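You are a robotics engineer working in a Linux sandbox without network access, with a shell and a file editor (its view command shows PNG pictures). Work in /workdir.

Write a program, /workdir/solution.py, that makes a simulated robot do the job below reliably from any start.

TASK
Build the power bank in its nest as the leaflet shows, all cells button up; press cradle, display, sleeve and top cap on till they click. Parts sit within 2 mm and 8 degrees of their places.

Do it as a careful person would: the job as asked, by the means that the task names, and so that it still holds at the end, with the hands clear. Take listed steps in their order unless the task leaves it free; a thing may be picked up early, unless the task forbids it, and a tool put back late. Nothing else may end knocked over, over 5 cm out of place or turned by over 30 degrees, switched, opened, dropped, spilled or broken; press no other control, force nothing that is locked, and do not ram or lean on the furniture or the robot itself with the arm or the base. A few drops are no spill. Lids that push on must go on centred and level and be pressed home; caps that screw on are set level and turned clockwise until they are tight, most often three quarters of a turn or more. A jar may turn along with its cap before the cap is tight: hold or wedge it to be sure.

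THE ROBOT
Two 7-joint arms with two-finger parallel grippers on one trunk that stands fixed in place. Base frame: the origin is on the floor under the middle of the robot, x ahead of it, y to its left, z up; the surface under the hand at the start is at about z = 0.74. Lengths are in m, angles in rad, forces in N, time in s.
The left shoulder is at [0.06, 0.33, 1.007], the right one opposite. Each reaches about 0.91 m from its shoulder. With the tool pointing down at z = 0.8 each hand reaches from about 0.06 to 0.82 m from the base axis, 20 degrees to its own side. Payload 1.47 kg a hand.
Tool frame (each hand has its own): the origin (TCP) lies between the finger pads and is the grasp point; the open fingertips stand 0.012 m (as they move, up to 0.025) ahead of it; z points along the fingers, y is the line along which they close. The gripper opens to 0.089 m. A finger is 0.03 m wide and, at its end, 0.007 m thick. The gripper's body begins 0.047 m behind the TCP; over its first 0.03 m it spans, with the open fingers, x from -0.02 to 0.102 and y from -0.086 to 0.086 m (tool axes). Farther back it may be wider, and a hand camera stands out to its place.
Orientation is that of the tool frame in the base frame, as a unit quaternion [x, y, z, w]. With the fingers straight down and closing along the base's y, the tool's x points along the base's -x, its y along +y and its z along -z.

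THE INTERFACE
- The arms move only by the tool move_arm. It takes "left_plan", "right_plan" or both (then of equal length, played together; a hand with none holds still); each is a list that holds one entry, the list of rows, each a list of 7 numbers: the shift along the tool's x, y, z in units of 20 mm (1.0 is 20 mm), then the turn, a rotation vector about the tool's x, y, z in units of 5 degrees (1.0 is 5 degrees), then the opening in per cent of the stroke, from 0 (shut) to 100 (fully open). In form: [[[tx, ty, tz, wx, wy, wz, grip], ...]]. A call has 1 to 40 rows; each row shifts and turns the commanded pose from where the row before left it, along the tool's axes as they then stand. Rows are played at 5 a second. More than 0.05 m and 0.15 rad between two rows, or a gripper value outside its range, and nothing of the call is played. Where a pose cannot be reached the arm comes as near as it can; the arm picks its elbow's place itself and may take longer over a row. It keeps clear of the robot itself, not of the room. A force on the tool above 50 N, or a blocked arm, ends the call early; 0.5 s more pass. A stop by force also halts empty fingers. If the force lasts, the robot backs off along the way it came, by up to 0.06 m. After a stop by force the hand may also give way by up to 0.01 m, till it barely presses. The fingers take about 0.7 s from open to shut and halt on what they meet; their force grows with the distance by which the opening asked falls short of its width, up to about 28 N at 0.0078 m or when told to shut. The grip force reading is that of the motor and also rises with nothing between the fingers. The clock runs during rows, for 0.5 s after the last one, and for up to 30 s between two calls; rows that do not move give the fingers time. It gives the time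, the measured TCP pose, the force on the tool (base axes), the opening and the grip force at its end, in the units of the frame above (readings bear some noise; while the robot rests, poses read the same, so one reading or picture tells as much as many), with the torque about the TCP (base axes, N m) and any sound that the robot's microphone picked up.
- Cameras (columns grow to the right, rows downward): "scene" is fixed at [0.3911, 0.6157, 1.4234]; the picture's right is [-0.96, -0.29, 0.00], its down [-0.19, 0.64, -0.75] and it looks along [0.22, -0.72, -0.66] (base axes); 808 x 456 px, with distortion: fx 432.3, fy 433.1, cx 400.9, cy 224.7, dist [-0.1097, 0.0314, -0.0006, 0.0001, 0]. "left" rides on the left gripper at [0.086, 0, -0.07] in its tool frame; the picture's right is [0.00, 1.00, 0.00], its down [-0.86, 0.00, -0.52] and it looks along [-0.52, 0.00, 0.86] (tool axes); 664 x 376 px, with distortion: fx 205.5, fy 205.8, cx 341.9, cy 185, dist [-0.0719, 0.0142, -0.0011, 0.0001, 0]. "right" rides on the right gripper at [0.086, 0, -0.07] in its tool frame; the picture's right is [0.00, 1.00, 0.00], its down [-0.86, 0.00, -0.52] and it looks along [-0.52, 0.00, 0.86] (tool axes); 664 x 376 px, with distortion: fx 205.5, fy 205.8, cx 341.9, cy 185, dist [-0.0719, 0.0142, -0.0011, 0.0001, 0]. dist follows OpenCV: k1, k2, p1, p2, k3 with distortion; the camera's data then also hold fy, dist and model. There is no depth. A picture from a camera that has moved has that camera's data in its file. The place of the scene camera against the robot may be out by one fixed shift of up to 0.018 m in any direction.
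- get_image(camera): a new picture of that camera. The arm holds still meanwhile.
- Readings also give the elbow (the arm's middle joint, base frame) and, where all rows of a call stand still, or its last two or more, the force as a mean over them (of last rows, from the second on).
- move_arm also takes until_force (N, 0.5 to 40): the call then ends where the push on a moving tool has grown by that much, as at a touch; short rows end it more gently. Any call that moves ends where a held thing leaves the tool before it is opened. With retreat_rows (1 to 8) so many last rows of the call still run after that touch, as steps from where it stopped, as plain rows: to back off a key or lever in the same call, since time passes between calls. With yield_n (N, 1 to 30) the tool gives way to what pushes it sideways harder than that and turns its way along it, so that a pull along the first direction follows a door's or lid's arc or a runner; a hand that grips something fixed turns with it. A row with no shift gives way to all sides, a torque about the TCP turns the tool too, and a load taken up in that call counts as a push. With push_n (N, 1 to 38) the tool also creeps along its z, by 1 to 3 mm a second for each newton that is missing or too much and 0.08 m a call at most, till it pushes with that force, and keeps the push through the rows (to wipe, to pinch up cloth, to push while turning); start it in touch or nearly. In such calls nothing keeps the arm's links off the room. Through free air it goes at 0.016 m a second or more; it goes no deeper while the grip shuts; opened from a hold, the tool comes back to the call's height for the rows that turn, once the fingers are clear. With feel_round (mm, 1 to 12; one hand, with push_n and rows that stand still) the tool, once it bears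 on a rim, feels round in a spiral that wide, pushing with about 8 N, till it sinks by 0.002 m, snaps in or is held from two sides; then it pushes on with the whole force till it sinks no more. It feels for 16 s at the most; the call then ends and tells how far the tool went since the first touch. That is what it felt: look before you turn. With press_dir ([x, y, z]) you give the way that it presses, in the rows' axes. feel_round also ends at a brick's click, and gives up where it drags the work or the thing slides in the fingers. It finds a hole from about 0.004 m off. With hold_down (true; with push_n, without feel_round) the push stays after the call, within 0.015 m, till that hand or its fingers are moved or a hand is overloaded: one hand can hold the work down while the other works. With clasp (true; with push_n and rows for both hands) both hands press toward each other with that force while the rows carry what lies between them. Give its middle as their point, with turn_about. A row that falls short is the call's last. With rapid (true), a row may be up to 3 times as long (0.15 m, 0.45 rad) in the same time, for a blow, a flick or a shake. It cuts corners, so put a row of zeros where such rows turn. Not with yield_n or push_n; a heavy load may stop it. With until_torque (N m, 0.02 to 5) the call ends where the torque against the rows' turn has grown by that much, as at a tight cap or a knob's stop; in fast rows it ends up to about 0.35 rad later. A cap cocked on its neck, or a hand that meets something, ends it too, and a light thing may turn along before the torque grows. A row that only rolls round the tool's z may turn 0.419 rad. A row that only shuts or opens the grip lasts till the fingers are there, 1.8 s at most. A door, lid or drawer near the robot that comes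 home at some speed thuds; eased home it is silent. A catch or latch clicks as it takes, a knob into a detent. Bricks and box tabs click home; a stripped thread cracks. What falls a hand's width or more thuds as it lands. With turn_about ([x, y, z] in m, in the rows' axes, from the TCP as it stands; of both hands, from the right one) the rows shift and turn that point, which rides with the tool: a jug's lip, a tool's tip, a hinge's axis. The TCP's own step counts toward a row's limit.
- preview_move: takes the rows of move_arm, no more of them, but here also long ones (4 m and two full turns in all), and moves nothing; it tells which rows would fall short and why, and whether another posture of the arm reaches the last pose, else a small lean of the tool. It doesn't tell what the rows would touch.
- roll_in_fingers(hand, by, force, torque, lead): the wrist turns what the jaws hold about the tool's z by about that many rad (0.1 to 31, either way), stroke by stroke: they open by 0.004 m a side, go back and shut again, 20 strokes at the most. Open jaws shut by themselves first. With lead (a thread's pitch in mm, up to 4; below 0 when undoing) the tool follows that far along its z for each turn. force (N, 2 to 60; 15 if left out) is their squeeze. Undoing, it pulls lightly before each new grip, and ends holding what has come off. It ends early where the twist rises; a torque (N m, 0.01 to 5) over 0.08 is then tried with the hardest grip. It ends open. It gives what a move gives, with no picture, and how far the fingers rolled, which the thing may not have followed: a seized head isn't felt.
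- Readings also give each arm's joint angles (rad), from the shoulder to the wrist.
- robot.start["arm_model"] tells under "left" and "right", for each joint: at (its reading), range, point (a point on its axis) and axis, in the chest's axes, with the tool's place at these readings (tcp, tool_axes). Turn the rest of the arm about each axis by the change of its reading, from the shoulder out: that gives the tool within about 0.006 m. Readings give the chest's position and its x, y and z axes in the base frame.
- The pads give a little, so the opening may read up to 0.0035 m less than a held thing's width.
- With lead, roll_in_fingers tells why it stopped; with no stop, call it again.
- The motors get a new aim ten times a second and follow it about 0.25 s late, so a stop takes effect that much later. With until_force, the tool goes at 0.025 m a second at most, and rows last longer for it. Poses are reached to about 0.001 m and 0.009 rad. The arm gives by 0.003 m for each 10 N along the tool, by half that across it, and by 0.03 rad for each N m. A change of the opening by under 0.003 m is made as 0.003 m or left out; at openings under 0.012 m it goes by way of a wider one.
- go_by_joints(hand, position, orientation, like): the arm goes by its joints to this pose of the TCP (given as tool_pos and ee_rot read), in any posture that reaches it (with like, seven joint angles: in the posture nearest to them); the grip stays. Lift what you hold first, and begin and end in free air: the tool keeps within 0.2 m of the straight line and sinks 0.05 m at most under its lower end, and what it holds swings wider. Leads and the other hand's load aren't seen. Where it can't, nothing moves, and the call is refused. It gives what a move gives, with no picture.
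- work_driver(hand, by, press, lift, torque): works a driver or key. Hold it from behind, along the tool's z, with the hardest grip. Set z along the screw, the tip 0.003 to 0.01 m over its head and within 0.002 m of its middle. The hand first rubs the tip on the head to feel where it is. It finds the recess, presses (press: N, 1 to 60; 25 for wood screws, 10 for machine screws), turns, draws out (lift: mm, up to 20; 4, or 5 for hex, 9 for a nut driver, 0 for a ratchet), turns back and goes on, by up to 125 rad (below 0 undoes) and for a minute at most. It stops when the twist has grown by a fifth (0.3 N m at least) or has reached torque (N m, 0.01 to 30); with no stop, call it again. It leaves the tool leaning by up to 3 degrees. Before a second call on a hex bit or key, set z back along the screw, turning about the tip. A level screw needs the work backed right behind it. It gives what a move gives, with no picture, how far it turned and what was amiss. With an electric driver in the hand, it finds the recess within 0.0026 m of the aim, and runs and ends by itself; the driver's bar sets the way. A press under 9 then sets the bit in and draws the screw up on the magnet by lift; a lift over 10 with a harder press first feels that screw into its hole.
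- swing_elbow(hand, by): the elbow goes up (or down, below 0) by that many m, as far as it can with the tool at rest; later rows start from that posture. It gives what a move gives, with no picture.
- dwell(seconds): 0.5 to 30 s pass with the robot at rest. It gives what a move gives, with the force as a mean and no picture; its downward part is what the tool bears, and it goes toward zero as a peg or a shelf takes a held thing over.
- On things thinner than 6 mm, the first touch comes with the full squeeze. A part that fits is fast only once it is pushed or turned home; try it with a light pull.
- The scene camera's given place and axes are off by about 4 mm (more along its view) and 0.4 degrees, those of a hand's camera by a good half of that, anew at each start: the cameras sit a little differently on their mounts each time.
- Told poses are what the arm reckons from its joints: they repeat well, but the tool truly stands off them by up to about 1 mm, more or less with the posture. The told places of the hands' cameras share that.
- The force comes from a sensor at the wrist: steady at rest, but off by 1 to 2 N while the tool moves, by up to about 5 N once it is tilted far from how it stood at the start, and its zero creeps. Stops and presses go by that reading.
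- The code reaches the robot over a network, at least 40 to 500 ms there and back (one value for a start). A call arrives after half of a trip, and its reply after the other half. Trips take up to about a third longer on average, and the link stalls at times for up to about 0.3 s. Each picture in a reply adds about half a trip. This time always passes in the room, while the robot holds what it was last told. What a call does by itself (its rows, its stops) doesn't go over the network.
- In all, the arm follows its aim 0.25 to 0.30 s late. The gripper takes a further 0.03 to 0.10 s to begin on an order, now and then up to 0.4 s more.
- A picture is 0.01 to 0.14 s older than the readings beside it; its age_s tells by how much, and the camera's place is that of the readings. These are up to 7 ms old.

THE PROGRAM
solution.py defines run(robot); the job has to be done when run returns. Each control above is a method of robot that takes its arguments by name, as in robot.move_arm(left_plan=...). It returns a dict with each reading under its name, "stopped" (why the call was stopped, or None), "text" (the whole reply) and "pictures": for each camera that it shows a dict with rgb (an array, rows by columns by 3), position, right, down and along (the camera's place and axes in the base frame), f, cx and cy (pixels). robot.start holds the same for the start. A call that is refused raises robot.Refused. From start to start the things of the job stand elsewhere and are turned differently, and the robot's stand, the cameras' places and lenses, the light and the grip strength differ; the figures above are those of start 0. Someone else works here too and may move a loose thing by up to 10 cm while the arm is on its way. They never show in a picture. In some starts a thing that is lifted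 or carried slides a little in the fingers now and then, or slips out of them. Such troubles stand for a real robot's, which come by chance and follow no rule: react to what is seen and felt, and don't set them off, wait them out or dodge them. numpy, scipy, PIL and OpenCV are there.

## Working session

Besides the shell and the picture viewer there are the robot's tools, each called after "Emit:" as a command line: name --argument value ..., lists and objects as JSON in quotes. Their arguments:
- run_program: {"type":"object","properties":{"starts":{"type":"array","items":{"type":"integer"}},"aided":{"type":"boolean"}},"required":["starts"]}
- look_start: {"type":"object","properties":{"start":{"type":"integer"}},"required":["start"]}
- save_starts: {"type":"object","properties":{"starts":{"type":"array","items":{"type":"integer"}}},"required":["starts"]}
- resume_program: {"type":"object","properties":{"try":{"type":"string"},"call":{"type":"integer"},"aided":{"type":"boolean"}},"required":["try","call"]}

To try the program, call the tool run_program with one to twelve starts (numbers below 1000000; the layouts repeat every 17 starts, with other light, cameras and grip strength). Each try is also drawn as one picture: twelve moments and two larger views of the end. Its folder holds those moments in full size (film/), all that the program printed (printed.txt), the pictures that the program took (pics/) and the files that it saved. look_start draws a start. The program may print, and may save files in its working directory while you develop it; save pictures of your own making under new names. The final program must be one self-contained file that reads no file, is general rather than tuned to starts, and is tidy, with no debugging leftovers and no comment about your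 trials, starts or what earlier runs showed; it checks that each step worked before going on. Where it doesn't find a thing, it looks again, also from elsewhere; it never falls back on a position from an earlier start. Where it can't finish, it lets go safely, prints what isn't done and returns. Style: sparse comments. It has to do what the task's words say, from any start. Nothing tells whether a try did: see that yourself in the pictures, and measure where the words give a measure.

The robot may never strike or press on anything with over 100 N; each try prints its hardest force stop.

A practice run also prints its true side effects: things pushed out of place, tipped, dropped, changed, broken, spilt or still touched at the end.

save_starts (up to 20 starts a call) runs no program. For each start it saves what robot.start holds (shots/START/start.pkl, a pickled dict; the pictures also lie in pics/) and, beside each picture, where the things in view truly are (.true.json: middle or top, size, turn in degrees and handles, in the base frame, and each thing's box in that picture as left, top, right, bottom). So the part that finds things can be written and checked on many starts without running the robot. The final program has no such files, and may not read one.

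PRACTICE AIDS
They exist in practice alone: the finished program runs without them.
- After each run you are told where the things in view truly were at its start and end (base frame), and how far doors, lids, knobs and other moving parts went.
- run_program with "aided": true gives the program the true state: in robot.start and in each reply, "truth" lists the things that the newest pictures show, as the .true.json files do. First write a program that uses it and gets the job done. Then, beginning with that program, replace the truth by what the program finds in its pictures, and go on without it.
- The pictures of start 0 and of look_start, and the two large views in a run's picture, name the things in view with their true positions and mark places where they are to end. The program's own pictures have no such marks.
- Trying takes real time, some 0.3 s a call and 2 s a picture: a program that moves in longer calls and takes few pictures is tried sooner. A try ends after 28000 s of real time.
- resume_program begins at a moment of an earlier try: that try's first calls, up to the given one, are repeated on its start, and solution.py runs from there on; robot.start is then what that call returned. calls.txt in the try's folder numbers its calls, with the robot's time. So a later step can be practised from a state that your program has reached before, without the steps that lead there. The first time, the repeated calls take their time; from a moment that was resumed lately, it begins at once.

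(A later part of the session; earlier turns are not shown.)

View /tmp/audit0.png

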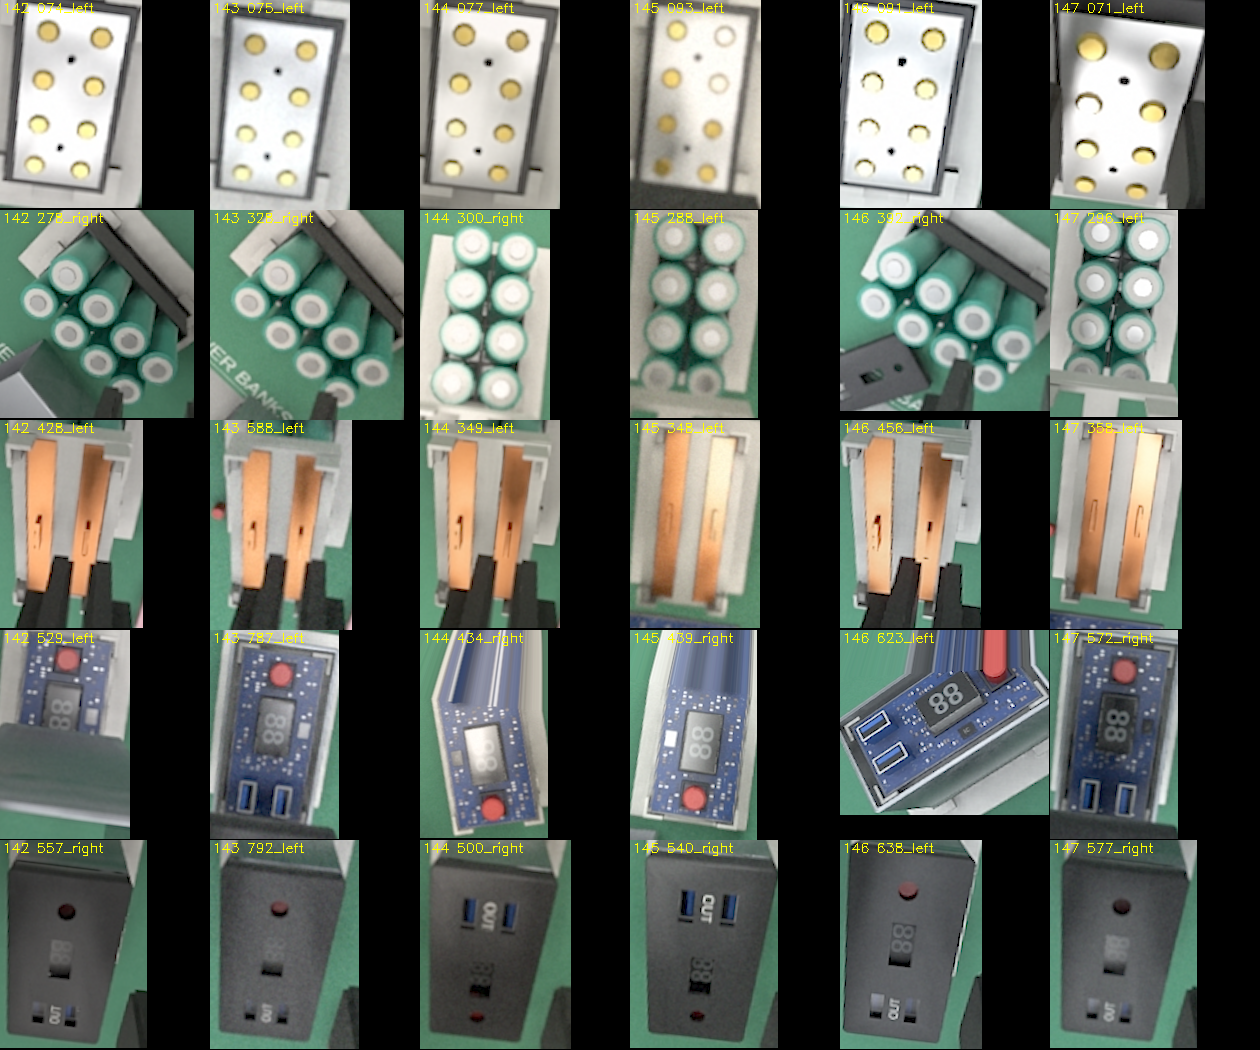

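View /tmp/audit1.png

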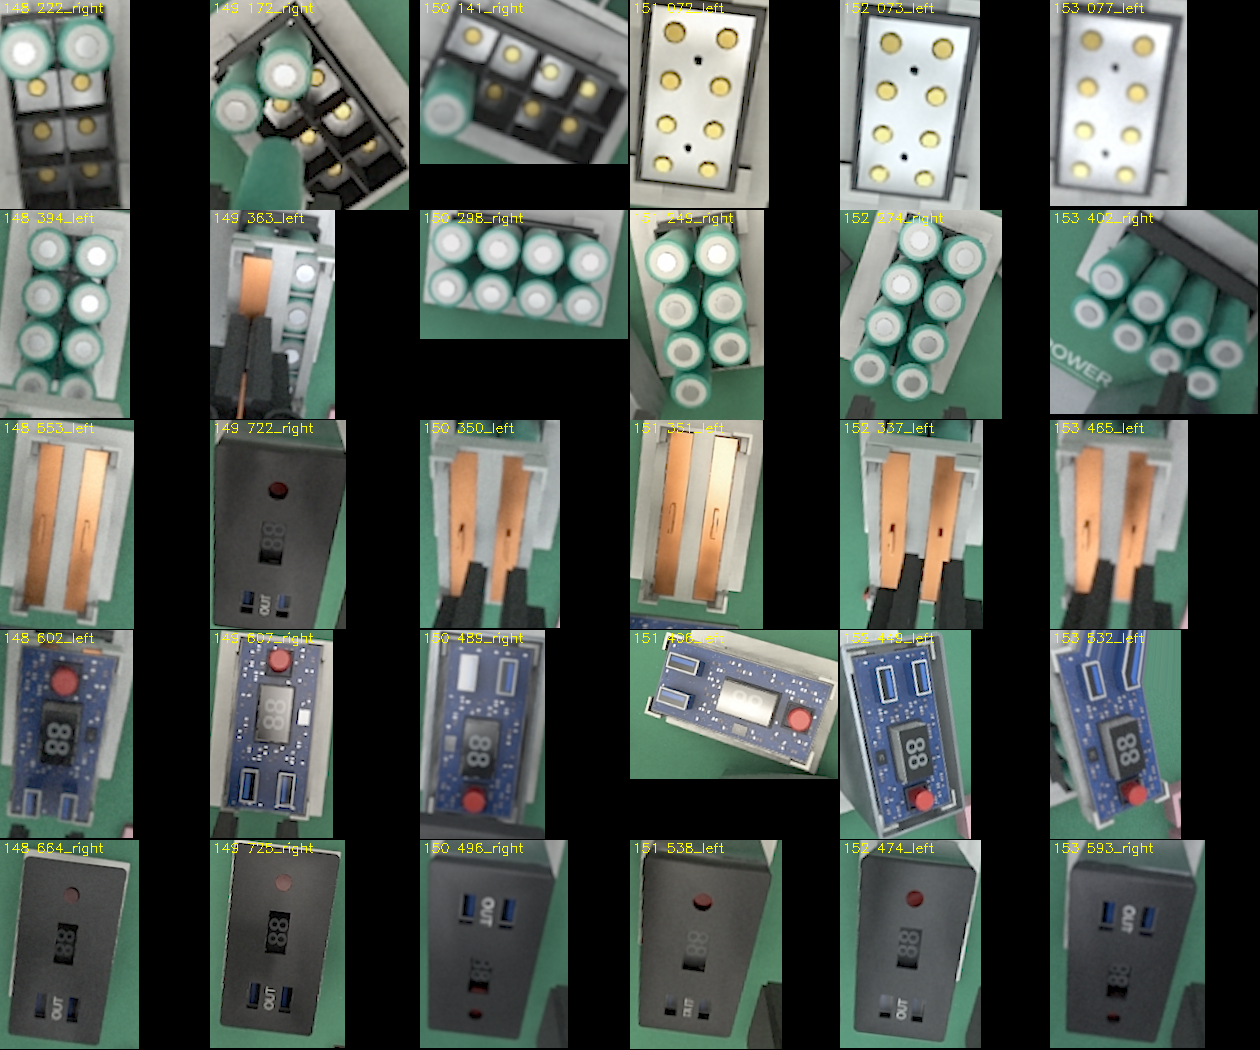

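```bash
cd /workdir; ls; ls dev; wc -l src/*.py; cat dev/clean.py; cat dev/audit.py
```

```text
dev
pics
runs
shots
solution.py
src
start0
__pycache__
an1.py
an2.py
an3.py
an4.py
an5.py
arm0.py
audit.py
base0.py
bench0.pkl
bench1.pkl
bench10.pkl
bench11.pkl
bench12.pkl
bench13.pkl
bench14.pkl
bench15.pkl
bench16.pkl
bench2.pkl
bench3.pkl
bench4.pkl
bench5.pkl
bench6.pkl
bench7.pkl
bench8.pkl
bench9.pkl
cal1.py
cal2.py
cal3.py
cal4.py
calls.py
cases.py
clean.py
clean_v12.py
clean_v8.py
clicks.py
col1.py
compl.py
cont.py
det.py
det2.py
det3.py
exp1.py
exp10.py
exp11.py
exp12.py
exp13.py
exp14.py
exp15.py
exp2.py
exp3.py
exp4.py
exp5.py
exp6.py
exp7.py
exp8.py
exp9.py
fall.py
fall0
fall2.py
fall3.py
first.py
flake.py
geo.py
hdr.py
inh.py
ins.py
lag.py
last.sh
leaf.py
lg.sh
lib.py
lying_button.pkl
max10.py
max2.py
max4.py
max7.py
mk.sh
mosaic.py
nov.py
obs.py
param_parts.py
param_parts2.py
plan1.py
plan2.py
plan3.py
real.py
rec.py
resight.py
show.py
sliplist.py
slips.py
src_v1
src_v10
src_v11
src_v12
src_v13
src_v14
src_v2
src_v3
src_v4
src_v5
src_v6
src_v7
src_v8
src_v9
st.py
steps.sh
sub.py
top.py
tr.py
trk.py
truth.py
tune2.py
verify.py
why.py
   101 src/a_core.py
    85 src/b_mesh.py
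   165 src/c_parts.py
   259 src/d_vision.py
   198 src/e_arm.py
   486 src/f_find.py
   329 src/g_plan.py
   696 src/h_build.py
  2319 total
import ast, glob, re
src = ''.join(open(f).read() for f in sorted(glob.glob('/workdir/src/*.py')))
lines = src.split('\n'); drop = set()
def is_log(n):
    if isinstance(n, ast.For): return all(map(is_log, n.body))
    if not (isinstance(n, ast.Expr) and isinstance(n.value, ast.Call)): return False
    f = n.value.func
    return isinstance(f, ast.Name) and f.id == 'log' or isinstance(f, ast.Attribute) and isinstance(f.value, ast.Name) and f.value.id == 'log'
for n in ast.walk(ast.parse(src)):
    if is_log(n): drop |= set(range(n.lineno - 1, n.end_lineno))
out = '\n'.join(l for i, l in enumerate(lines) if i not in drop)
assert not re.search(r'(?<![\w.])log\b', out); ast.parse(out)
open('/workdir/solution.py', 'w').write(out)
print(len(out.split('\n')), 'lines; longest', max(map(len, out.split('\n'))))
import sys; sys.path.insert(0,'/workdir/dev')
from lib import *
def stack(x,y,n):
    S=[Thing(BASE,shift(x,y,0.746)@spin('z',-90))]
    for st in STEPS[:n]:
        sup,=(t for t in S if t.kind is st.support); S.append(Thing(st.kind,sup.T@pose(np.multiply(st.place,MM))))
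    return S
def one(a):
    n,s,x,y=a; d=rundir(n,s); P=[]
    for f in sorted(glob.glob(d+'/pics/*.json'),key=lambda f:int(os.path.basename(f).split('_')[0])):
        j=json.load(open(f))
        if 'scene' in f: continue
        F=told(j); v=apply(inv(F),np.array([x,y,.83]))
        if norm(v)<.2 and v[2]>.7*norm(v) and np.hypot(F[0,3]-x,F[1,3]-y)<.1:
            j['rgb']=cv2.imread(f[:-4]+'png')[:,:,::-1]; p=Picture(j,F@inv(CAMERA),CAMERA,.03); p.f=f; P.append(p)
    out=[]; S=stack(x,y,18); T=S[0].T
    def colour(p,pts):
        v=apply(inv(p.frame),np.array(pts)); uv=(v[:,:2]/v[:,2:]*p.focal+p.centre).round().astype(int).clip(0,(663,375))
        return 255*(p.light[uv[:,1],uv[:,0]]/255)**(1/GAMMA)
    at=lambda pts:apply(T,np.array(pts)*MM)
    gold=lambda p:np.sort((colour(p,at([(a,b,11.8) for a,b in SITES]))@(1,0,-1)))[2:].mean()
    cells=lambda p:np.sort(colour(p,at([(a,b,77.5) for a,b in SITES])).min(1))[1]+np.sort(colour(p,at([(a+8.3,b,77) for a,b in SITES]))@(-1,1,0))[3]
    bars=lambda p:np.sort(colour(p,at([(a,b,79) for a in (-33,-20,20,33) for b in (-10,10)]))@(1,0,-1))[0]
    red=lambda p:colour(p,[S[16].top])[0]@(1,-.5,-.5)+.5*min(np.sort(colour(p,at([(a,b,87.2) for a in (-30,0,15,30) for b in (-14,14)]))@(-1,0,1))[1],25)
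    i1=int(np.argmax([gold(p) for p in P[:25]])); i3=30+int(np.argmax([bars(p) for p in P[30:]])); i4=int(np.argmax([red(p) for p in P]))
    i2=i1+int(np.argmax([fit(merged(S[3:11],T),T,[p],(2,2,2,0,0,1),rounds=2).score if k>i3-i1-22 else 0 for k,p in enumerate(P[i1:i3])]))
    for i,sh in ((i1,S[1:2]),(i2,S[3:11]),(i3,S[11:14]),(i4,S[14:17]),(len(P)-1,S[18:])):
        im=np.ascontiguousarray(overlay(P[i],merged(sh,T),T,size=210,lines=False))
        cv2.putText(im,'%d %s'%(s,os.path.basename(P[i].f)[:-5]),(2,12),0,.45,(255,255,0),1); out.append(im)
    return out
if __name__=='__main__':
    os.system('rm -f /tmp/audit*.png'); n=int(sys.argv[1]); A=[(n,*[t(v) for t,v in zip((int,float,float),a.split(','))]) for a in sys.argv[2:]]
    R=multiprocessing.Pool(2).map(one,A,1)
    for k in range(0,len(R),6): sheet([r[j] for j in range(5) for r in R[k:k+6]],'/tmp/audit%d.png'%(k//6),cols=len(R[k:k+6]))
```

```bash
cd /workdir; cat dev/lg.sh; ls runs | tail -15; W=125 dev/lg.sh 59 149 | grep -n -i -B3 -A6 "trouble" | head -120
```

```text
#!/bin/bash
# lg.sh run start
cat /workdir/runs/$(printf %03d $((10#$1)))_start$2/dev.txt | sed -E 's/^ *([0-9]+) +[0-9]+ /\1 /; s/the force on the tool changed by as much as was asked//; s/; the commanded pose[^[]*//; s/stopped in row//; s/\[ +/[/g; s/ +\]/]/g' | tr -s ' ' | cut -c1-${W:-150}
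058_start139
058_start140
058_start141
059_start142
059_start143
059_start144
059_start145
059_start146
059_start147
059_start148
059_start149
059_start150
059_start151
059_start152
059_start153
67-153 sight cell 0.83 [0.13 0.22 -0.02 -0. 0. 0.] [758.45 -131.66 778.1] 0.0 1
68-155 last look 0.54 [-0.19 0.13 -0. 0.03 0.08 -0.]
69-157 NOT REACHED [-0.41 0.03 2.02] [-0.4 -0.4 0.3]
70:158 TROUBLE the cell was missed
71-193 HUNT cell True 0.67 [758.67 -131.76 777.89] 0 [758.74 -131.77 778.12] 0.0
72-193 == STEP 5 cell cpu 46
73-193 grasp right direct 1.4 [-1.98 -1.14 77.18] 10 18
74-196 sight cell 0.83 [-0.47 0.12 -0.03 0. -0. 0.] [758.28 -131.6 778.1] 0.0 1
75-198 last look 0.54 [0.4 0.15 -0.02 0.02 -0.06 0.]
76-200 gripped 18.5 [0.15 -0.21 -0.22] [-0.1 0.2 0.1]
--
151-330 sight contact bar 0.82 [-1.02 -0.38 0. -0. 0. -0.19] [534.69 169.08 757.28] 0.0 1
152-332 last look 0.67 [-0.11 -0.69 0.01 -0.01 -0.1 0.16]
153-335 gripped 2.0 [0.09 -0.2 -0.77] [-0.2 -0.1 0.3]
154:337 TROUBLE the contact bar slipped out of the fingers
155-371 HUNT contact bar True 0.61 [538.06 172.24 750.43] 90 [538.63 168.56 749.58] 121.3
156-371 == STEP 12 contact bar cpu 73
157-371 grasp right STAGE 18.3 [-0. -9.98 -4.56] 1 78
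158-371 grasp left STAGE 0.2 [-0. 0. 27.24] 0 2
159-378 sight contact bar 0.68 [0.17 0.02 -0.96 -3.4 -0.65 0.42] [539.58 168.68 749.87] 124.7 2
160-380 last look 0.67 [0.35 0.22 -0.18 0.12 -0.08 -0.1]
--
164-392 offered 0.72 [-0.3 0.33 -0.17 0.42 0.85 -0.14] [-1. 0.2 0.8]
165-394 gripped 0.0 [-0.4 -0.36 -1.17] [-0.8 0.4 0.6]
166-394 taken False [-0.8 0.4 0.6]
167:395 TROUBLE the contact bar was missed
168-400 in hand contact bar [0.56 0.54 0.53 0.51 0.36 0.34 -0.46 -0.49] [0.39 -0.13 0.12 0.14 0.07 0.04]
169-402 set down [-2.67 -0.02 -5.04] [0.6 0.2 0.3]
170-437 HUNT contact bar True 0.67 [562.91 -291.61 748.8] 129 [562.74 -291.72 748.78] 127.3
171-437 == STEP 12 contact bar cpu 92
172-437 grasp right STAGE 17.4 [-0. -11.35 -4.49] 8 78
173-437 grasp left STAGE 0.2 [-0. 0. 27.24] 0 2
--
243-567 BOTH 0.59 [-1.76 3.35 -0.74 2.24 1.37 0.4]
244-567 AGAIN 0.55 [-0.2 0.28 -0.29 0.25 0.24 0.09]
245-570 gripped 87.5 [0.89 0.49 -0.22] [0.2 0.2 1.3]
246:571 TROUBLE the sleeve was missed
247-606 HUNT sleeve True 0.58 [457.14 -185.68 766.38] 95 [457.11 -188.02 765.54] 86.3
248-606 == STEP 16 sleeve cpu 157
249-606 grasp right direct 9.8 [16.2 -22.71 41.] 13 82
250-606 grasp left direct 9.4 [-20.83 0. 84.95] 10 47
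251-611 sight sleeve 0.66 [-1.17 0.16 0.02 -0.58 -0.38 -3.26] [457.31 -186.59 765.02] 86.8 2
252-613 last look 0.69 [-0.3 -0.73 0.55 0.16 0.54 0.51]
```

```bash
cd /workdir; cat src/h_build.py
```

```text
# ---------------------------------------------------------------- the job

# In mm: the place in the frame of the support, the heights above it at which the part meets a rim, the height under
# which it is surely in, and the height from which it may be let slide home.
Step = collections.namedtuple('Step', 'kind support place rims seated drop')
STEPS = [Step(PLATE, BASE, (0, 0, 9.8), (3.5,), 3.05, 2.8),
         Step(CRADLE, BASE, (0, 0, 9.8), (4,), 2.4, 0),
         *[Step(CELL, BASE, (x, y, 12.6), (65, 25), 19, 15) for x, y in SITES],
         Step(SPACER, BASE, (0, 0, 68.8), (9,), 2, 0),
         *[Step(BAR, SPACER, (0, y, 8.8), (11, 2), 1, 0) for y in (PITCH / 2, -PITCH / 2)],
         Step(BOARD, SPACER, (0, 0, 16.7), (3,), 1.4, 0),
         Step(DISPLAY, BOARD, (6, 0, 1.7), (2.5,), 2.2, 0),
         Step(BUTTON, BOARD, (28.9, 0, 1.7), (2.5,), 1.1, 0),
         Step(SLEEVE, SPACER, (0, 0, -59), (79, 28), 4, 0),
         Step(CAP, SPACER, (0, 0, 19), (4,), 3, 0)]
CLICKING = (CRADLE, DISPLAY, SLEEVE, CAP)
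# Places (x, y to the hand's own side) and pitches from which each hand looks over the table, in two rounds.
OUTLOOKS = (((0.42, 0.3, -10), (0.66, 0.3, -15), (0.66, 0.1, -15), (0.42, 0.1, -10)),
            ((0.34, 0.22, 0), (0.52, 0.38, -10), (0.68, 0.2, -25), (0.54, 0.18, -10), (0.54, 0.02, -10)))


class Builder:
    def __init__(self, robot):
        self.arms = [Arm(robot, 'left'), Arm(robot, 'right')]
        self.bench, self.nest, self.handled, self.stack, self.parked = None, None, None, [], set()

    @property
    def clicked(self):
        return any(arm.clicks for arm in self.arms)

    def loose(self, kind):
        return [thing for thing in self.bench.all(kind) if thing not in self.stack]

    def seat(self, step):
        support, = (thing for thing in self.stack if thing.kind is step.support)
        return support.T @ pose(np.multiply(step.place, MM))

    # ---- moving about

    def clear_of_all(self, arm, tool):
        points = gripper_corners(tool, 0.0)
        if arm.load:
            points = np.r_[points, apply(tool @ arm.held, arm.load.kind.shape.corners)]
        ceiling = self.bench.ceiling(arm.load) if self.stack else 0.83
        return raised(tool, max(0, ceiling - points[:, 2].min()))

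    def travel(self, arm, tool, jaws=None):
        """Goes over everything to this pose, or to as far above it as is safe."""
        self.park(self.arms[arm is self.arms[0]])
        self.parked.discard(arm)
        self.fly(arm, tool, jaws)

    def park(self, arm):
        if arm not in self.parked:
            self.fly(arm, downward((0.27, 0.42 * arm.side, 1.02), 100 * arm.side), None)
            self.parked.add(arm)

    def withdraw(self):
        for arm in self.arms:
            self.park(arm)
        for arm in self.arms:
            self.fly(arm, downward((0.28, 0.22 * arm.side, 1.02), 180), None)

    def fly(self, arm, tool, jaws):
        start, end = self.clear_of_all(arm, arm.aim), self.clear_of_all(arm, tool)
        near = norm(rotvec(inv(start) @ end)) < 0.3 and norm(end[:3, 3] - start[:3, 3]) < 0.12
        if near and arm.sure and abs(arm.joints[2]) < 0.15:
            return arm.go(start, start, end, jaws=jaws)
        joints, first, sag = arm.chain.solve(end, 0.015), arm.chain.solve(start, 0.015), 0
        if joints is None:
            raise Trouble('a pose is out of reach')
        if first is not None:
            way = [arm.chain.forward(first + share * (joints - first))[0] for share in np.linspace(0, 1, 9)]
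            sag = max(0, max(self.clear_of_all(arm, T)[2, 3] - T[2, 3] for T in way) - 0.005)
        if start[2, 3] + sag > arm.aim[2, 3] + 0.003:
            arm.go(raised(start, sag))
        arm.by_joints(raised(end, sag), joints)
        arm.go(end, jaws=jaws)

    def hover(self, arm, tool, point, distance, jaws=None):
        """Goes to a pose turned like the tool from which the camera looks steeply down on the point."""
        for slant, height in ((0.35, 1), (0.7, 1), (1.0, 1), (1.0, 0.8), (0.0, 1), (0.0, 0.8)):
            ray = unit(slant * (tool @ CAMERA)[:3, 2] + (1 - slant) * tool[:3, 2])
            view = pose(point - height * distance * ray - (tool @ CAMERA)[:3, 3]) @ tool
            view[:3, 3] += ray / min(ray[2], -0.6) * (self.clear_of_all(arm, view)[2, 3] - view[2, 3])
            view = self.clear_of_all(arm, view)
            leaflet = apply(self.bench.leaflet.T, dots(LEAFLET))
            roomy = clearance(view, STROKE, leaflet) > 0.015 and self.bench.has_room_for(view)
            if roomy and arm.chain.solve(view) is not None:
                return self.travel(arm, view, jaws)
        self.travel(arm, tool, jaws)

    # ---- looking

    def survey(self, outlooks):
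        pictures = {}
        for arm in sorted(self.arms, key=lambda arm: arm in self.parked):
            for x, y, pitch in outlooks:
                self.travel(arm, downward((x, y * arm.side, 0.92), 180, pitch), None if arm.jaws == STROKE else STROKE)
                pictures[arm.look()] = arm
        return pictures

    def calibrate(self, arm, pictures, nest_views=()):
        """Finds how the camera sits on its mount, from the open fingers and from opposite views of the nest."""
        fingers = []
        for picture in pictures:
            whole, picture.hand = picture.hand, apply(picture.tool, Shape(linkage_faces(picture.opening)).quads)
            match = fit(Shape(finger_faces(picture.opening)), picture.tool, [picture], (4, 4, 4, 0.3, 0.3, 0.3))
            fingers.append(offsets(CAMERA @ inv(picture.frame) @ match.T))
            picture.hand = whole
        fingers = twist(np.median(fingers, 0) * UNITS)
        seen = [CAMERA @ inv(picture.frame) @ self.observe(self.nest, [picture], (3, 3, 3, 1, 1, 1)).T
                for picture in nest_views]

        def misfit(x):
            error = twist(x * UNITS)
            nests = [picture.tool @ error @ T for picture, T in zip(nest_views, seen)]
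            return np.concatenate([x / (3, 3, 3, 0.2, 0.2, 0.2),
                                   offsets(error @ fingers) / (0.12, 0.04, 0.15, 0.12, 0.3, 0.1),
                                   *(offsets(inv(a) @ b) / (0.15, 0.15, 1, 0.4, 0.4, 1)
                                     for a, b in zip(nests, nests[1:]))])

        arm.mount = twist(least_squares(misfit, np.zeros(6)).x * UNITS) @ CAMERA
        log('calibrate', arm.hand, offsets(arm.mount @ inv(CAMERA)), quiet=True)
        for picture in (*pictures, *nest_views):
            picture.frame = picture.tool @ arm.mount

    def get_ready(self):
        """Calibrates the cameras and finds the nest and all the parts."""
        for arm in self.arms:
            arm.raise_elbow()
        pictures = self.survey(OUTLOOKS[0])
        own = {arm: [picture for picture in pictures if pictures[picture] is arm] for arm in self.arms}
        for arm in self.arms:
            self.calibrate(arm, own[arm])
        pictures = list(pictures)
        self.bench = Bench(pictures)
        for kind in KINDS:
            self.bench.search(kind, pictures)
        self.find_missing(pictures[:], {})
        if NEST in self.bench.missing():
            raise Trouble('the nest is not to be seen')
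        self.nest, = self.bench.all(NEST)
        self.nest.T = self.nest.T @ spin('z', 180 * (self.nest.T[1, 0] > 0))
        for i, arm in enumerate(sorted(self.arms, key=lambda arm: arm in self.parked)):
            views = []
            for yaw in (90, 270):
                self.travel(arm, arm.chain.within_reach(downward(self.nest.T[:3, 3] + 0.11 * UP, yaw) @ shift(-0.05)))
                views.append(arm.look())
            self.calibrate(arm, own[arm], views)
            seen = levelled(self.observe(self.nest, views, (3, 3, 3, 0, 0, 1)).T)
            log('nest', arm.hand, seen[:3, 3] / MM, round(yaw_of(seen), 2))
            self.nest.T = self.nest.T if i else seen
            arm.rebase(self.nest.T[:3, 3] - seen[:3, 3])
        self.bench.table = self.nest.T[2, 3] - MAT
        for thing in self.bench.things:
            thing.T = self.bench.settled(thing.kind, thing.T)
        self.bench.stands = [Thing(STANDS[kind], thing.T) for kind in STANDS for thing in self.bench.all(kind)]
        self.stack = [Thing(BASE, self.nest.T)]
        self.bench.things += self.stack
        self.bench.at_first = [Thing(thing.kind, thing.T) for thing in self.bench.things]

    def hunt(self, kind, pictures, hunches):
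        """Looks from two sides at the likeliest place for a missing thing; tells whether it is there."""
        guess, bench = self.bench.likeliest(kind, pictures, hunches), self.bench
        if not guess:
            return False
        arm = self.arms[int(guess.middle[1] < 0)]
        point = np.clip(guess.top + 0.06 * UP, (0.3, -0.4, 0), (bench.leaflet.T[0, 3] - 0.04, 0.4, 1))
        for yaw in (90, 270):
            self.travel(arm, arm.chain.within_reach(self.clear_of_all(arm, downward(point, yaw))), STROKE)
            pictures.append(arm.look())
        match = bench.examine(kind, [guess.T], bench.views(pictures), tumbled=True)
        level = bench.grounded(kind, match.T)
        askew = offsets(inv(level) @ match.T) / np.repeat([1, 8 if kind.small else 1], 3)
        thing = Thing(kind, level if norm(askew) < 1.8 + 0.4 * kind.small else match.T)
        thing.take_after(hunches)
        found = match.score > kind.good - 0.08 and not bench.is_taken(thing)
        log('HUNT', kind.name, found, round(float(match.score), 2), guess.middle / MM, round(tilt_of(guess.T)), thing.middle / MM, round(tilt_of(thing.T), 1))
        (bench.things if found else bench.decoys).append(thing if found else guess)
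        return found

    def find_missing(self, pictures, hunches):
        for tries in range(3):
            if tries == 1 and self.bench.missing():
                pictures += self.survey(OUTLOOKS[1])
            for kind in self.bench.missing():
                while kind in self.bench.missing() and self.hunt(kind, pictures, hunches.get(kind, [])):
                    pass

    def review(self, step):
        """Empties the hands and finds the loose things anew."""
        self.put_aside()
        pictures, bench, hunches = list(self.survey(OUTLOOKS[0])), self.bench, collections.defaultdict(list)
        bench.follow(self.nest, pictures)
        loose = [thing for thing in bench.things if thing not in (self.nest, *self.stack)]
        bench.things = [self.nest, *self.stack]
        views = bench.views(pictures)
        for thing in loose:
            if not thing.lost and thing is not self.handled:
                bench.confirm(thing, views)
        for thing in [thing for thing in loose if thing not in bench.things]:
            hunches[thing.kind] += [thing.T, bench.grounded(thing.kind, thing.T)]
        if step.kind in bench.missing():
            seated = Thing(step.kind, self.seat(step))
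            seated.take_after(hunches[step.kind])
            bench.confirm(seated, views)
            hunches[step.kind].append(raised(seated.T, step.rims[-1] * MM))
        self.find_missing(pictures, hunches)

    def observe(self, thing, pictures, leeway, starts=(), pivot=None):
        near = [other for other in self.bench.things if other is not thing and norm(other.middle - thing.middle) < 0.16]
        starts = starts or [thing.T]
        matches = [fit(thing.kind.shape, T, pictures, leeway, cover=quads_of(near), pivot=pivot) for T in starts]
        for match, T in zip(matches, starts):
            match.T = match.T @ spin('z', 0 if thing.kind.period else -yaw_of(inv(T) @ match.T))
            match.score -= 0.02 * (T is not starts[0]) + 0.1 * any(2 * match.contrast < m.contrast for m in matches)
        return best_of(matches)

    def recognise(self, thing, pictures, flat):
        """Fits a loose thing, which may lie otherwise than was thought."""
        kind = thing.kind
        starts = [kind.turned(thing.T, turn) for turn in LOOK_ALIKES.get(kind, ())]
        starts = [thing.T] + [self.bench.grounded(kind, T) if flat else T for T in starts]
        if kind.small:
            nudges = np.diag([2.5, 2.5, 3, 15, 15, 0] * UNITS)[:2 if flat else 5]
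            starts += [pose(thing.middle) @ twist(nudge) @ pose(-thing.middle) @ thing.T
                       for nudge in (*nudges, *-nudges)]
        leeway = (4, 4, 0.2, 0, 0, 30 if kind is BUTTON else 5) if flat else (4, 4, 2.5, 6, 6, 6)
        match = self.observe(thing, pictures, leeway, starts)
        if match.score < 0.8 * kind.good:
            starts = [shift(x, y) @ T for x, y in circle(0, 0, 0.007, 5) for T in starts]
            match = best_of([match, self.observe(thing, pictures, (4, 4, 1, 4, 4, 10), starts)])
        turn = rotvec(inv(thing.T) @ match.T)
        if kind.small and not flat and 0.15 < norm(turn) < 0.3:  # so small a thing's lean is not seen well
            match.T = kind.turned(match.T, twist(np.r_[0, 0, 0, -turn / 2]))
        return match

    def sight(self, thing, grasp):
        """Looks closely at a loose thing; gives the pictures if it lies as the grasp was planned for."""
        arm, kind, before = grasp.arm, thing.kind, thing.T
        self.hover(arm, thing.T @ grasp.hold, thing.top, 0.12, grasp.opening)
        pictures, flat = [arm.look()], self.bench.lies_flat(kind, thing.T)
        if not flat or tilt_of(arm.aim) < 150:
            self.travel(arm, thing.T @ grasp.hold)
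            pictures.append(arm.look())
        match = self.recognise(thing, pictures, flat)
        log('sight', kind.name, round(float(match.score), 2), offsets(inv(before) @ match.T), apply(match.T, kind.shape.middle) / MM, tilt_of(match.T).round(1), len(pictures))
        doubted = sum(norm(decoy.middle - thing.middle) < 0.008 for decoy in self.bench.decoys)
        if match.score < (0.7 - 0.15 * doubted) * kind.good or match.faint:
            self.bench.decoys.append(thing)
            raise Trouble(f'the {kind.name} is not where it was seen')
        thing.T, thing.score = self.bench.settled(kind, match.T) if flat else levelled(match.T), match.score
        return pictures if still_suits(grasp, before, thing.T) else None

    def check_ends(self, thing, match):
        if match.reversed:
            thing.turn_over()
            for arm in self.arms:
                if arm.load is thing:
                    arm.take(thing, inv(arm.T) @ thing.T)
            raise Trouble(f'the {thing.kind.name} is the other way round')

    def check_load(self, arm, picture):
        """Corrects the pose of what the hand holds, which may have slid down or swung in the fingers."""
        thing, tool = arm.load, picture.tool
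        plumb = spin('y', np.degrees(np.arctan2(-tool[2, 0], -tool[2, 2])))
        thing.T, pads = tool @ arm.held, tool @ shift(z=tip_ahead(arm.opening) - 4 * MM) @ plumb
        matches = []
        for sink, swing in itertools.product((0, 0.5, 4.5, 9), (0.6, 8)):
            start = pads @ shift(z=sink * MM) @ inv(pads) @ thing.T
            match = self.observe(thing, [picture], (0.5, 0.25, 5 if sink else 0.15, 1, swing, 0.3), [start], pads)
< truncated lines 275-416 >
...  if match.score > 0.5 * thing.kind.good:
                thing.T = match.T
            tool = thing.T @ second.hold
            if back:
                self.check_ends(thing, match)
                taker.go(tool @ shift(z=-back))
        taken = taker.move(tool, stride=0.004, until_force=5) and self.grip(thing, second)
        log('taken', taken, taker.stopped, taker.force)
        empty = giver if taken else taker
        empty.load = None
        empty.go(empty.aim @ shift(z=-0.09), jaws=(first if taken else second).opening, stride=0.015)
        if not taken:
            raise Trouble(f'the {thing.kind.name} was missed')
        match = self.observe(thing, [taker.look()], (0.7, 0.25, 0.7, 1, 2, 0.5), [taker.T @ taker.held], taker.T)
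        log('received', round(float(match.score), 2), offsets(inv(taker.T) @ match.T @ inv(taker.held)))
        taker.take(thing, inv(taker.T) @ match.T)

    def nudge(self, thing, stroke):
        """Drags the plate along or round by its outer pads, and looks how far it has followed."""
        start, planner = self.bench.grounded(PLATE, thing.T), Planner(self.bench, self.arms, thing)
        places = [start @ twist(share * stroke * UNITS) for share in np.linspace(1, 0, 7)]
        holds = [downward((0, 0, 1.55 * MM + tip_ahead(0.07)), yaw) for yaw in (90, 270)]
        arm, hold = min(itertools.product(self.arms, holds), key=lambda choice: (choice[0] in self.parked)
                        + sum(planner.strain(choice[0], T, choice[1]) for T in places[::6]))
        tool = start @ hold
        log('NUDGE', arm.hand, start[:2, 3] / MM, round(yaw_of(start)), stroke)
        self.travel(arm, tool, 0.07)
        arm.go(raised(tool, thing.top[2] - start[2, 3] + 0.003))
        arm.move(raised(tool, -0.003), stride=2 * MM, until_force=2)
        log('  on it', offsets(inv(tool) @ arm.T), arm.force)
        arm.move(places[0] @ inv(start) @ arm.aim, stride=0.003, push_n=2)
        log('  slid', offsets(inv(places[0] @ hold) @ arm.T), arm.force, arm.stopped)
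        arm.go(raised(arm.T, 0.02))
        self.hover(arm, tool, places[2][:3, 3], 0.12)
        match = self.observe(thing, [arm.look()], (4, 4, 0.5, 2, 2, 8), places)
        log('  then', round(float(match.score), 2), offsets(inv(start) @ match.T))
        if match.score < PLATE.good:
            raise Trouble(f'the {PLATE.name} is not where it was slid to')
        thing.T = self.bench.settled(PLATE, match.T)

    def slide(self, thing):
        """The plate is too thin to be taken off the mat, so it is slid till one end stands out over the mat's edge."""
        if tilt_of(thing.T) > 25 or thing.middle[2] < self.bench.table + MAT:
            raise Trouble(f'the {PLATE.name} cannot be taken hold of')
        for goal in Planner(self.bench, self.arms, thing).slide_way():
            log('SLIDE TO', goal[:2, 3] / MM, round(yaw_of(goal)))
            for _ in range(10):
                turn = wrap(yaw_of(goal) - yaw_of(thing.T), 180)
                way = (goal - thing.T)[:2, 3] @ goal[:2, 0] * np.sign(goal[:, 0] @ thing.T[:, 0]) / MM
                if abs(turn) > 6:
                    self.nudge(thing, np.r_[0, 0, 0, 0, 0, np.clip(2.2 * turn, -40, 40)])
                elif abs(way) > 3:
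                    self.nudge(thing, np.r_[np.clip(way + np.sign(way), -50, 50), 0, 0, 0, 0, 0])
                else:
                    break

    def put_aside(self):
        for arm in [arm for arm in self.arms if arm.load]:
            planner, hold = Planner(self.bench, [arm], arm.load, arm.T @ arm.held), inv(arm.held)
            hanging = (arm.T if tilt_of(arm.T) > 125 else spin('y', 180)) @ arm.held
            places = planner.free_stands() + planner.free_places(levelled(pose(R=hanging[:3, :3]), 60))
            costs = [min(planner.strain(arm, T, hold), 100) + 20 * (i >= len(planner.free_stands()))
                     + min(planner.crowding(raised(T, 4 * MM), hold, arm.width + 0.006, MM), 50)
                     for i, T in enumerate(places)]
            self.set_down(arm, places[np.argmin(costs)])

    def lower(self, arm, step, home):
        """Lowers the part to its place, feeling for the way at a rim; tells how many mm it stayed above it."""
        def height(T):
            return (T[2, 3] - home[2, 3]) / MM

        points, end = Planner(self.bench, self.arms, arm.load).points, -4
        if step.kind is CELL:
            end = next((h for h in range(2, step.drop)
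                        if clearance(raised(home, h * MM), arm.opening + 0.004, points) > 1.5 * MM), step.drop)
        for _ in step.rims:
            heights = [height(arm.aim)]
            while heights[-1] > end:
                near = any(-4 < heights[-1] - rim < 5 for rim in (*step.rims, 0))
                heights.append(max(end, heights[-1] - (1.3 if near else 4.5)))
            arm.move(*(raised(home, h * MM) for h in heights), until_force=3)
            log('lower', (arm.T[:3, 3] - home[:3, 3]) / MM, arm.force)
            before = height(arm.T)
            if before < step.seated or self.clicked and step.kind in CLICKING:
                break
            arm.feel()
            log('FEEL', (arm.T[:3, 3] - home[:3, 3]) / MM, arm.force, arm.stopped[28:70])
            if height(arm.T) < step.seated + 0.3 or height(arm.T) > before - 1.5:
                break
            home = raised(arm.aim, -height(arm.aim) * MM)
        return height(arm.T)

    def insert(self, arm, step, turn):
        """Brings the held part into its place, or so near to it that it can be pressed in."""
        def home():
            return self.seat(step) @ turn @ inv(arm.held)

        kind, start = step.kind, (step.rims[0] + 4) * MM
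        for tries, (x, y) in enumerate([(0, 0)] + circle(0, 0, 0.8 * MM, 3)):
            top = np.r_[self.seat(step)[:2, 3], max(thing.top[2] for thing in self.stack)]
            self.hover(arm, home(), top, 0.14)
            picture = arm.look()
            self.check_load(arm, picture)
            self.track(step, [picture])
            above = self.clear_of_all(arm, raised(home(), start))
            arm.go(above, above, raised(home(), start))
            if kind is not CAP:
                self.check_load(arm, arm.look())
            aim = shift(x, y) @ home()
            height = self.lower(arm, step, aim)
            astray = norm((arm.T - aim)[:2, 3]) > 3 * MM and kind not in (CELL, BAR, SLEEVE)
            if height < (4 if kind is BAR else step.seated + (2 if tries == 3 else 0.3)) and not astray:
                if kind in CLICKING and kind is not CAP and height < step.seated + 0.3 and not self.clicked:
                    arm.push(19 if kind is SLEEVE else 36, aim[2, 3] - 3 * MM)
                return
            arm.go(raised(arm.aim, 3 * MM), raised(aim, (height + 3) * MM), raised(aim, start), stride=0.004)
        raise Trouble(f'the {kind.name} does not go in')

    def across(self, arm, point):
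        """The pose at this point that has the fingers down and closing across the power bank."""
        return downward(point, yaw_of(self.stack[-1].T) + 90 + 90 * arm.side)

    def press(self, arm, step, thing):
        """Presses a part home with the fingertips, rubbing it in if it lies on a rim; tells whether it got there."""
        kind = step.kind
        height = {PLATE: 0.0031, SPACER: 0.0104}.get(kind, kind.size[2])
        tool = self.across(arm, np.r_[thing.top[:2], self.seat(step)[2, 3] + height + tip_ahead(0)])
        self.travel(arm, tool, 0.0)
        arm.move(raised(tool, -0.004), stride=2 * MM, until_force=3)
        log('TOUCH', (arm.T[:3, 3] - tool[:3, 3]) / MM, arm.force)

        def gap():
            return (arm.T[2, 3] - tool[2, 3]) / MM

        if (step.seated + 0.3 if kind in CLICKING else 1.3) < gap() < step.rims[-1] + 2:
            arm.feel()
            log('RUB', (arm.T[:3, 3] - tool[:3, 3]) / MM, arm.force, arm.stopped[28:70])
        if kind in CLICKING:
            if -1.5 < gap() < step.seated + 1 and not self.clicked:
                arm.push(38, tool[2, 3] - 3 * MM)
            return self.clicked
        if kind in (CELL, SPACER) and 1.3 < gap() < step.seated + 3:
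            arm.push(20, tool[2, 3])
        return abs(gap()) < 1.3

    def press_sleeve(self, arm, step, sleeve):
        """Presses with the roots of the fingers. The sleeve latches only one way up and looks the same both ways,
        so without a click it is drawn off again as a thing that stands on its head."""
        sleeve.T = self.seat(step)
        tool = self.across(arm, sleeve.top - 0.038 * UP)
        self.travel(arm, tool, 0.058)
        arm.go(tool, stride=0.005, until_force=5)
        arm.move(jaws=0.038)
        gripped = abs(arm.opening - SLEEVE.size[1]) < 3.5 * MM
        if gripped:
            arm.push(38, tool[2, 3] - 6 * MM)
        arm.go(tool, raised(tool, 0.041), jaws=0.054, stride=0.012)
        if gripped and not self.clicked:
            arm.move(jaws=0.038)
            log('REGRIP', round(arm.opening / MM, 1), arm.force)
            sleeve.turn_over()
            arm.take(sleeve, inv(arm.T) @ sleeve.T)
        arm.go(raised(tool, 0.126), stride=0.004 if arm.load else 0.02)
        return self.clicked

    # ---- the steps

    def route(self, step, thing):
        """The grasps that bring a part to its place or else to a better place, and whether it is the former."""
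        goals = [self.seat(step) @ spin('z', yaw) for yaw in range(0, 360, step.kind.period or 45)]
        planner, drop = Planner(self.bench, self.arms, thing), step.drop * MM
        if any(arm.load for arm in self.arms):
            return planner.relay(goals, drop), True
        direct = planner.best(goals, drop) if tilt_of(thing.T) < 50 else []
        if cost_of(direct) < 10:
            return direct, True
        places = planner.free_stands() or planner.free_places(np.eye(4))
        detour = planner.lay(places)
        then = detour and Planner(self.bench, self.arms, thing, detour[0].goal).best(goals, drop)
        if direct and cost_of(direct) < cost_of(then) + 6:
            return direct, True
        if then and (direct or cost_of(detour) < 22):
            return detour, False
        long = step.kind in (CELL, SLEEVE)
        relay = planner.relay(goals, drop) if long else planner.relay(places[:24:2] if places[4:] else places)
        if cost_of(relay) < cost_of(detour) + cost_of(then):
            return relay, long
        return detour or planner.shuffle(), False

    def plan(self, step):
        """The handiest part for this step, with its route."""
        def awkward(thing):
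            distance, tilt = norm((thing.middle - self.nest.middle)[:2]), tilt_of(thing.T)
            return thing.stuck, distance < 0.04 and tilt < 5, tilt > 20 and distance > 0.07, distance

        for thing in sorted(self.loose(step.kind), key=awkward):
            grasps, direct = self.route(step, thing)
            if grasps or step.kind is PLATE:
                return thing, grasps, direct
        why = 'cannot be taken hold of' if self.loose(step.kind) else 'is not to be seen'
        raise Trouble(f'the {step.kind.name} {why}')

    def finish(self, arm, step, thing):
        """Checks a part that was let go at its place and presses it if need be; tells whether it is home."""
        kind = step.kind
        seen = (kind not in CLICKING or kind is CAP and not self.clicked) and self.inspect(arm, step, thing)
        done, seat = self.clicked if kind in CLICKING else seen, self.seat(step)
        error = offsets(inv(seat) @ thing.T) * (1, 1, 0, 0, 0, 1) * (done and kind in (PLATE, SPACER, BAR, BOARD))
        centred = norm(thing.middle[:2] - seat[:2, 3]) < (2.2 if kind is CAP else 3.5) * MM
        if not done and centred and kind not in (BOARD, BUTTON):
            done = (self.press_sleeve if kind is SLEEVE else self.press)(arm, step, thing)
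        if done:
            thing.T = seat @ twist(error * UNITS)
            self.stack.append(thing)
        return done

    def advance(self, step):
        """One go at a step; tells whether the part is in its place by now."""
        for thing in self.loose(step.kind):
            error = inv(self.seat(step)) @ thing.T
            askew = max(tilt_of(error), abs(wrap(yaw_of(error), step.kind.period or 1)))
            if norm(error[:2, 3]) < 3.5 * MM and askew < 6 and error[2, 3] < (step.seated + 2) * MM:
                arm = min(self.arms, key=lambda arm: arm in self.parked)
                self.hover(arm, self.across(arm, thing.top), thing.top, 0.13)
                if self.finish(arm, step, thing):
                    return True
        thing, grasps, direct = self.plan(step)
        self.handled = thing
        if not grasps:
            self.slide(thing)
            return False
        first, arm, goal = grasps[0], grasps[-1].arm, grasps[-1].goal
        turn = inv(self.seat(step)) @ goal
        for grasp, T in zip(grasps, (thing.T, goal)): log('grasp', grasp.arm.hand, 'direct' if direct else 'STAGE', round(grasp.cost, 1), grasp.hold[:3, 3] / MM, round(180 - tilt_of(T @ grasp.hold)), round(grasp.width / MM))
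        if not first.arm.load:
            pictures = self.sight(thing, first)
            if not pictures or not self.pick(thing, first, pictures):
                return False
        if len(grasps) > 1:
            self.hand_over(*grasps)
        if not direct:
            self.set_down(arm, goal)
            return False
        self.insert(arm, step, turn)
        self.release(arm, 0.004)
        done = self.finish(arm, step, thing)
        if not done and step.kind is not SLEEVE:
            raise Trouble(f'the {step.kind.name} is not home')
        return done

    def build(self):
        """Works through the steps, looking over the table again after each mishap."""
        mishaps, goes, in_doubt = 0, 0, False
        while len(self.stack) <= len(STEPS) and mishaps < 8 and goes < 24:
            goes += 1
            try:
                if not self.stack:
                    self.get_ready()
                step = STEPS[len(self.stack) - 1]
                if in_doubt:
                    self.review(step)
                in_doubt = False
                log.save(self)
                if self.advance(step):
                    mishaps = goes = self.arms[0].clicks = self.arms[1].clicks = 0
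            except Trouble as trouble:
                print(f'{trouble}; looking again')
                log('TROUBLE', trouble)
                mishaps, in_doubt = mishaps + 1, True


def run(robot):
    builder = Builder(robot)
    for action in (builder.build, builder.put_aside, builder.withdraw):
        try:
            action()
        except Exception as error:
            log.trace()
            print(f'stopped: {error!r}')
    left = [step.kind.name for step in STEPS[max(len(builder.stack) - 1, 0):]]
    print('not done: ' + ', '.join(left) if left else 'the power bank is built')
```

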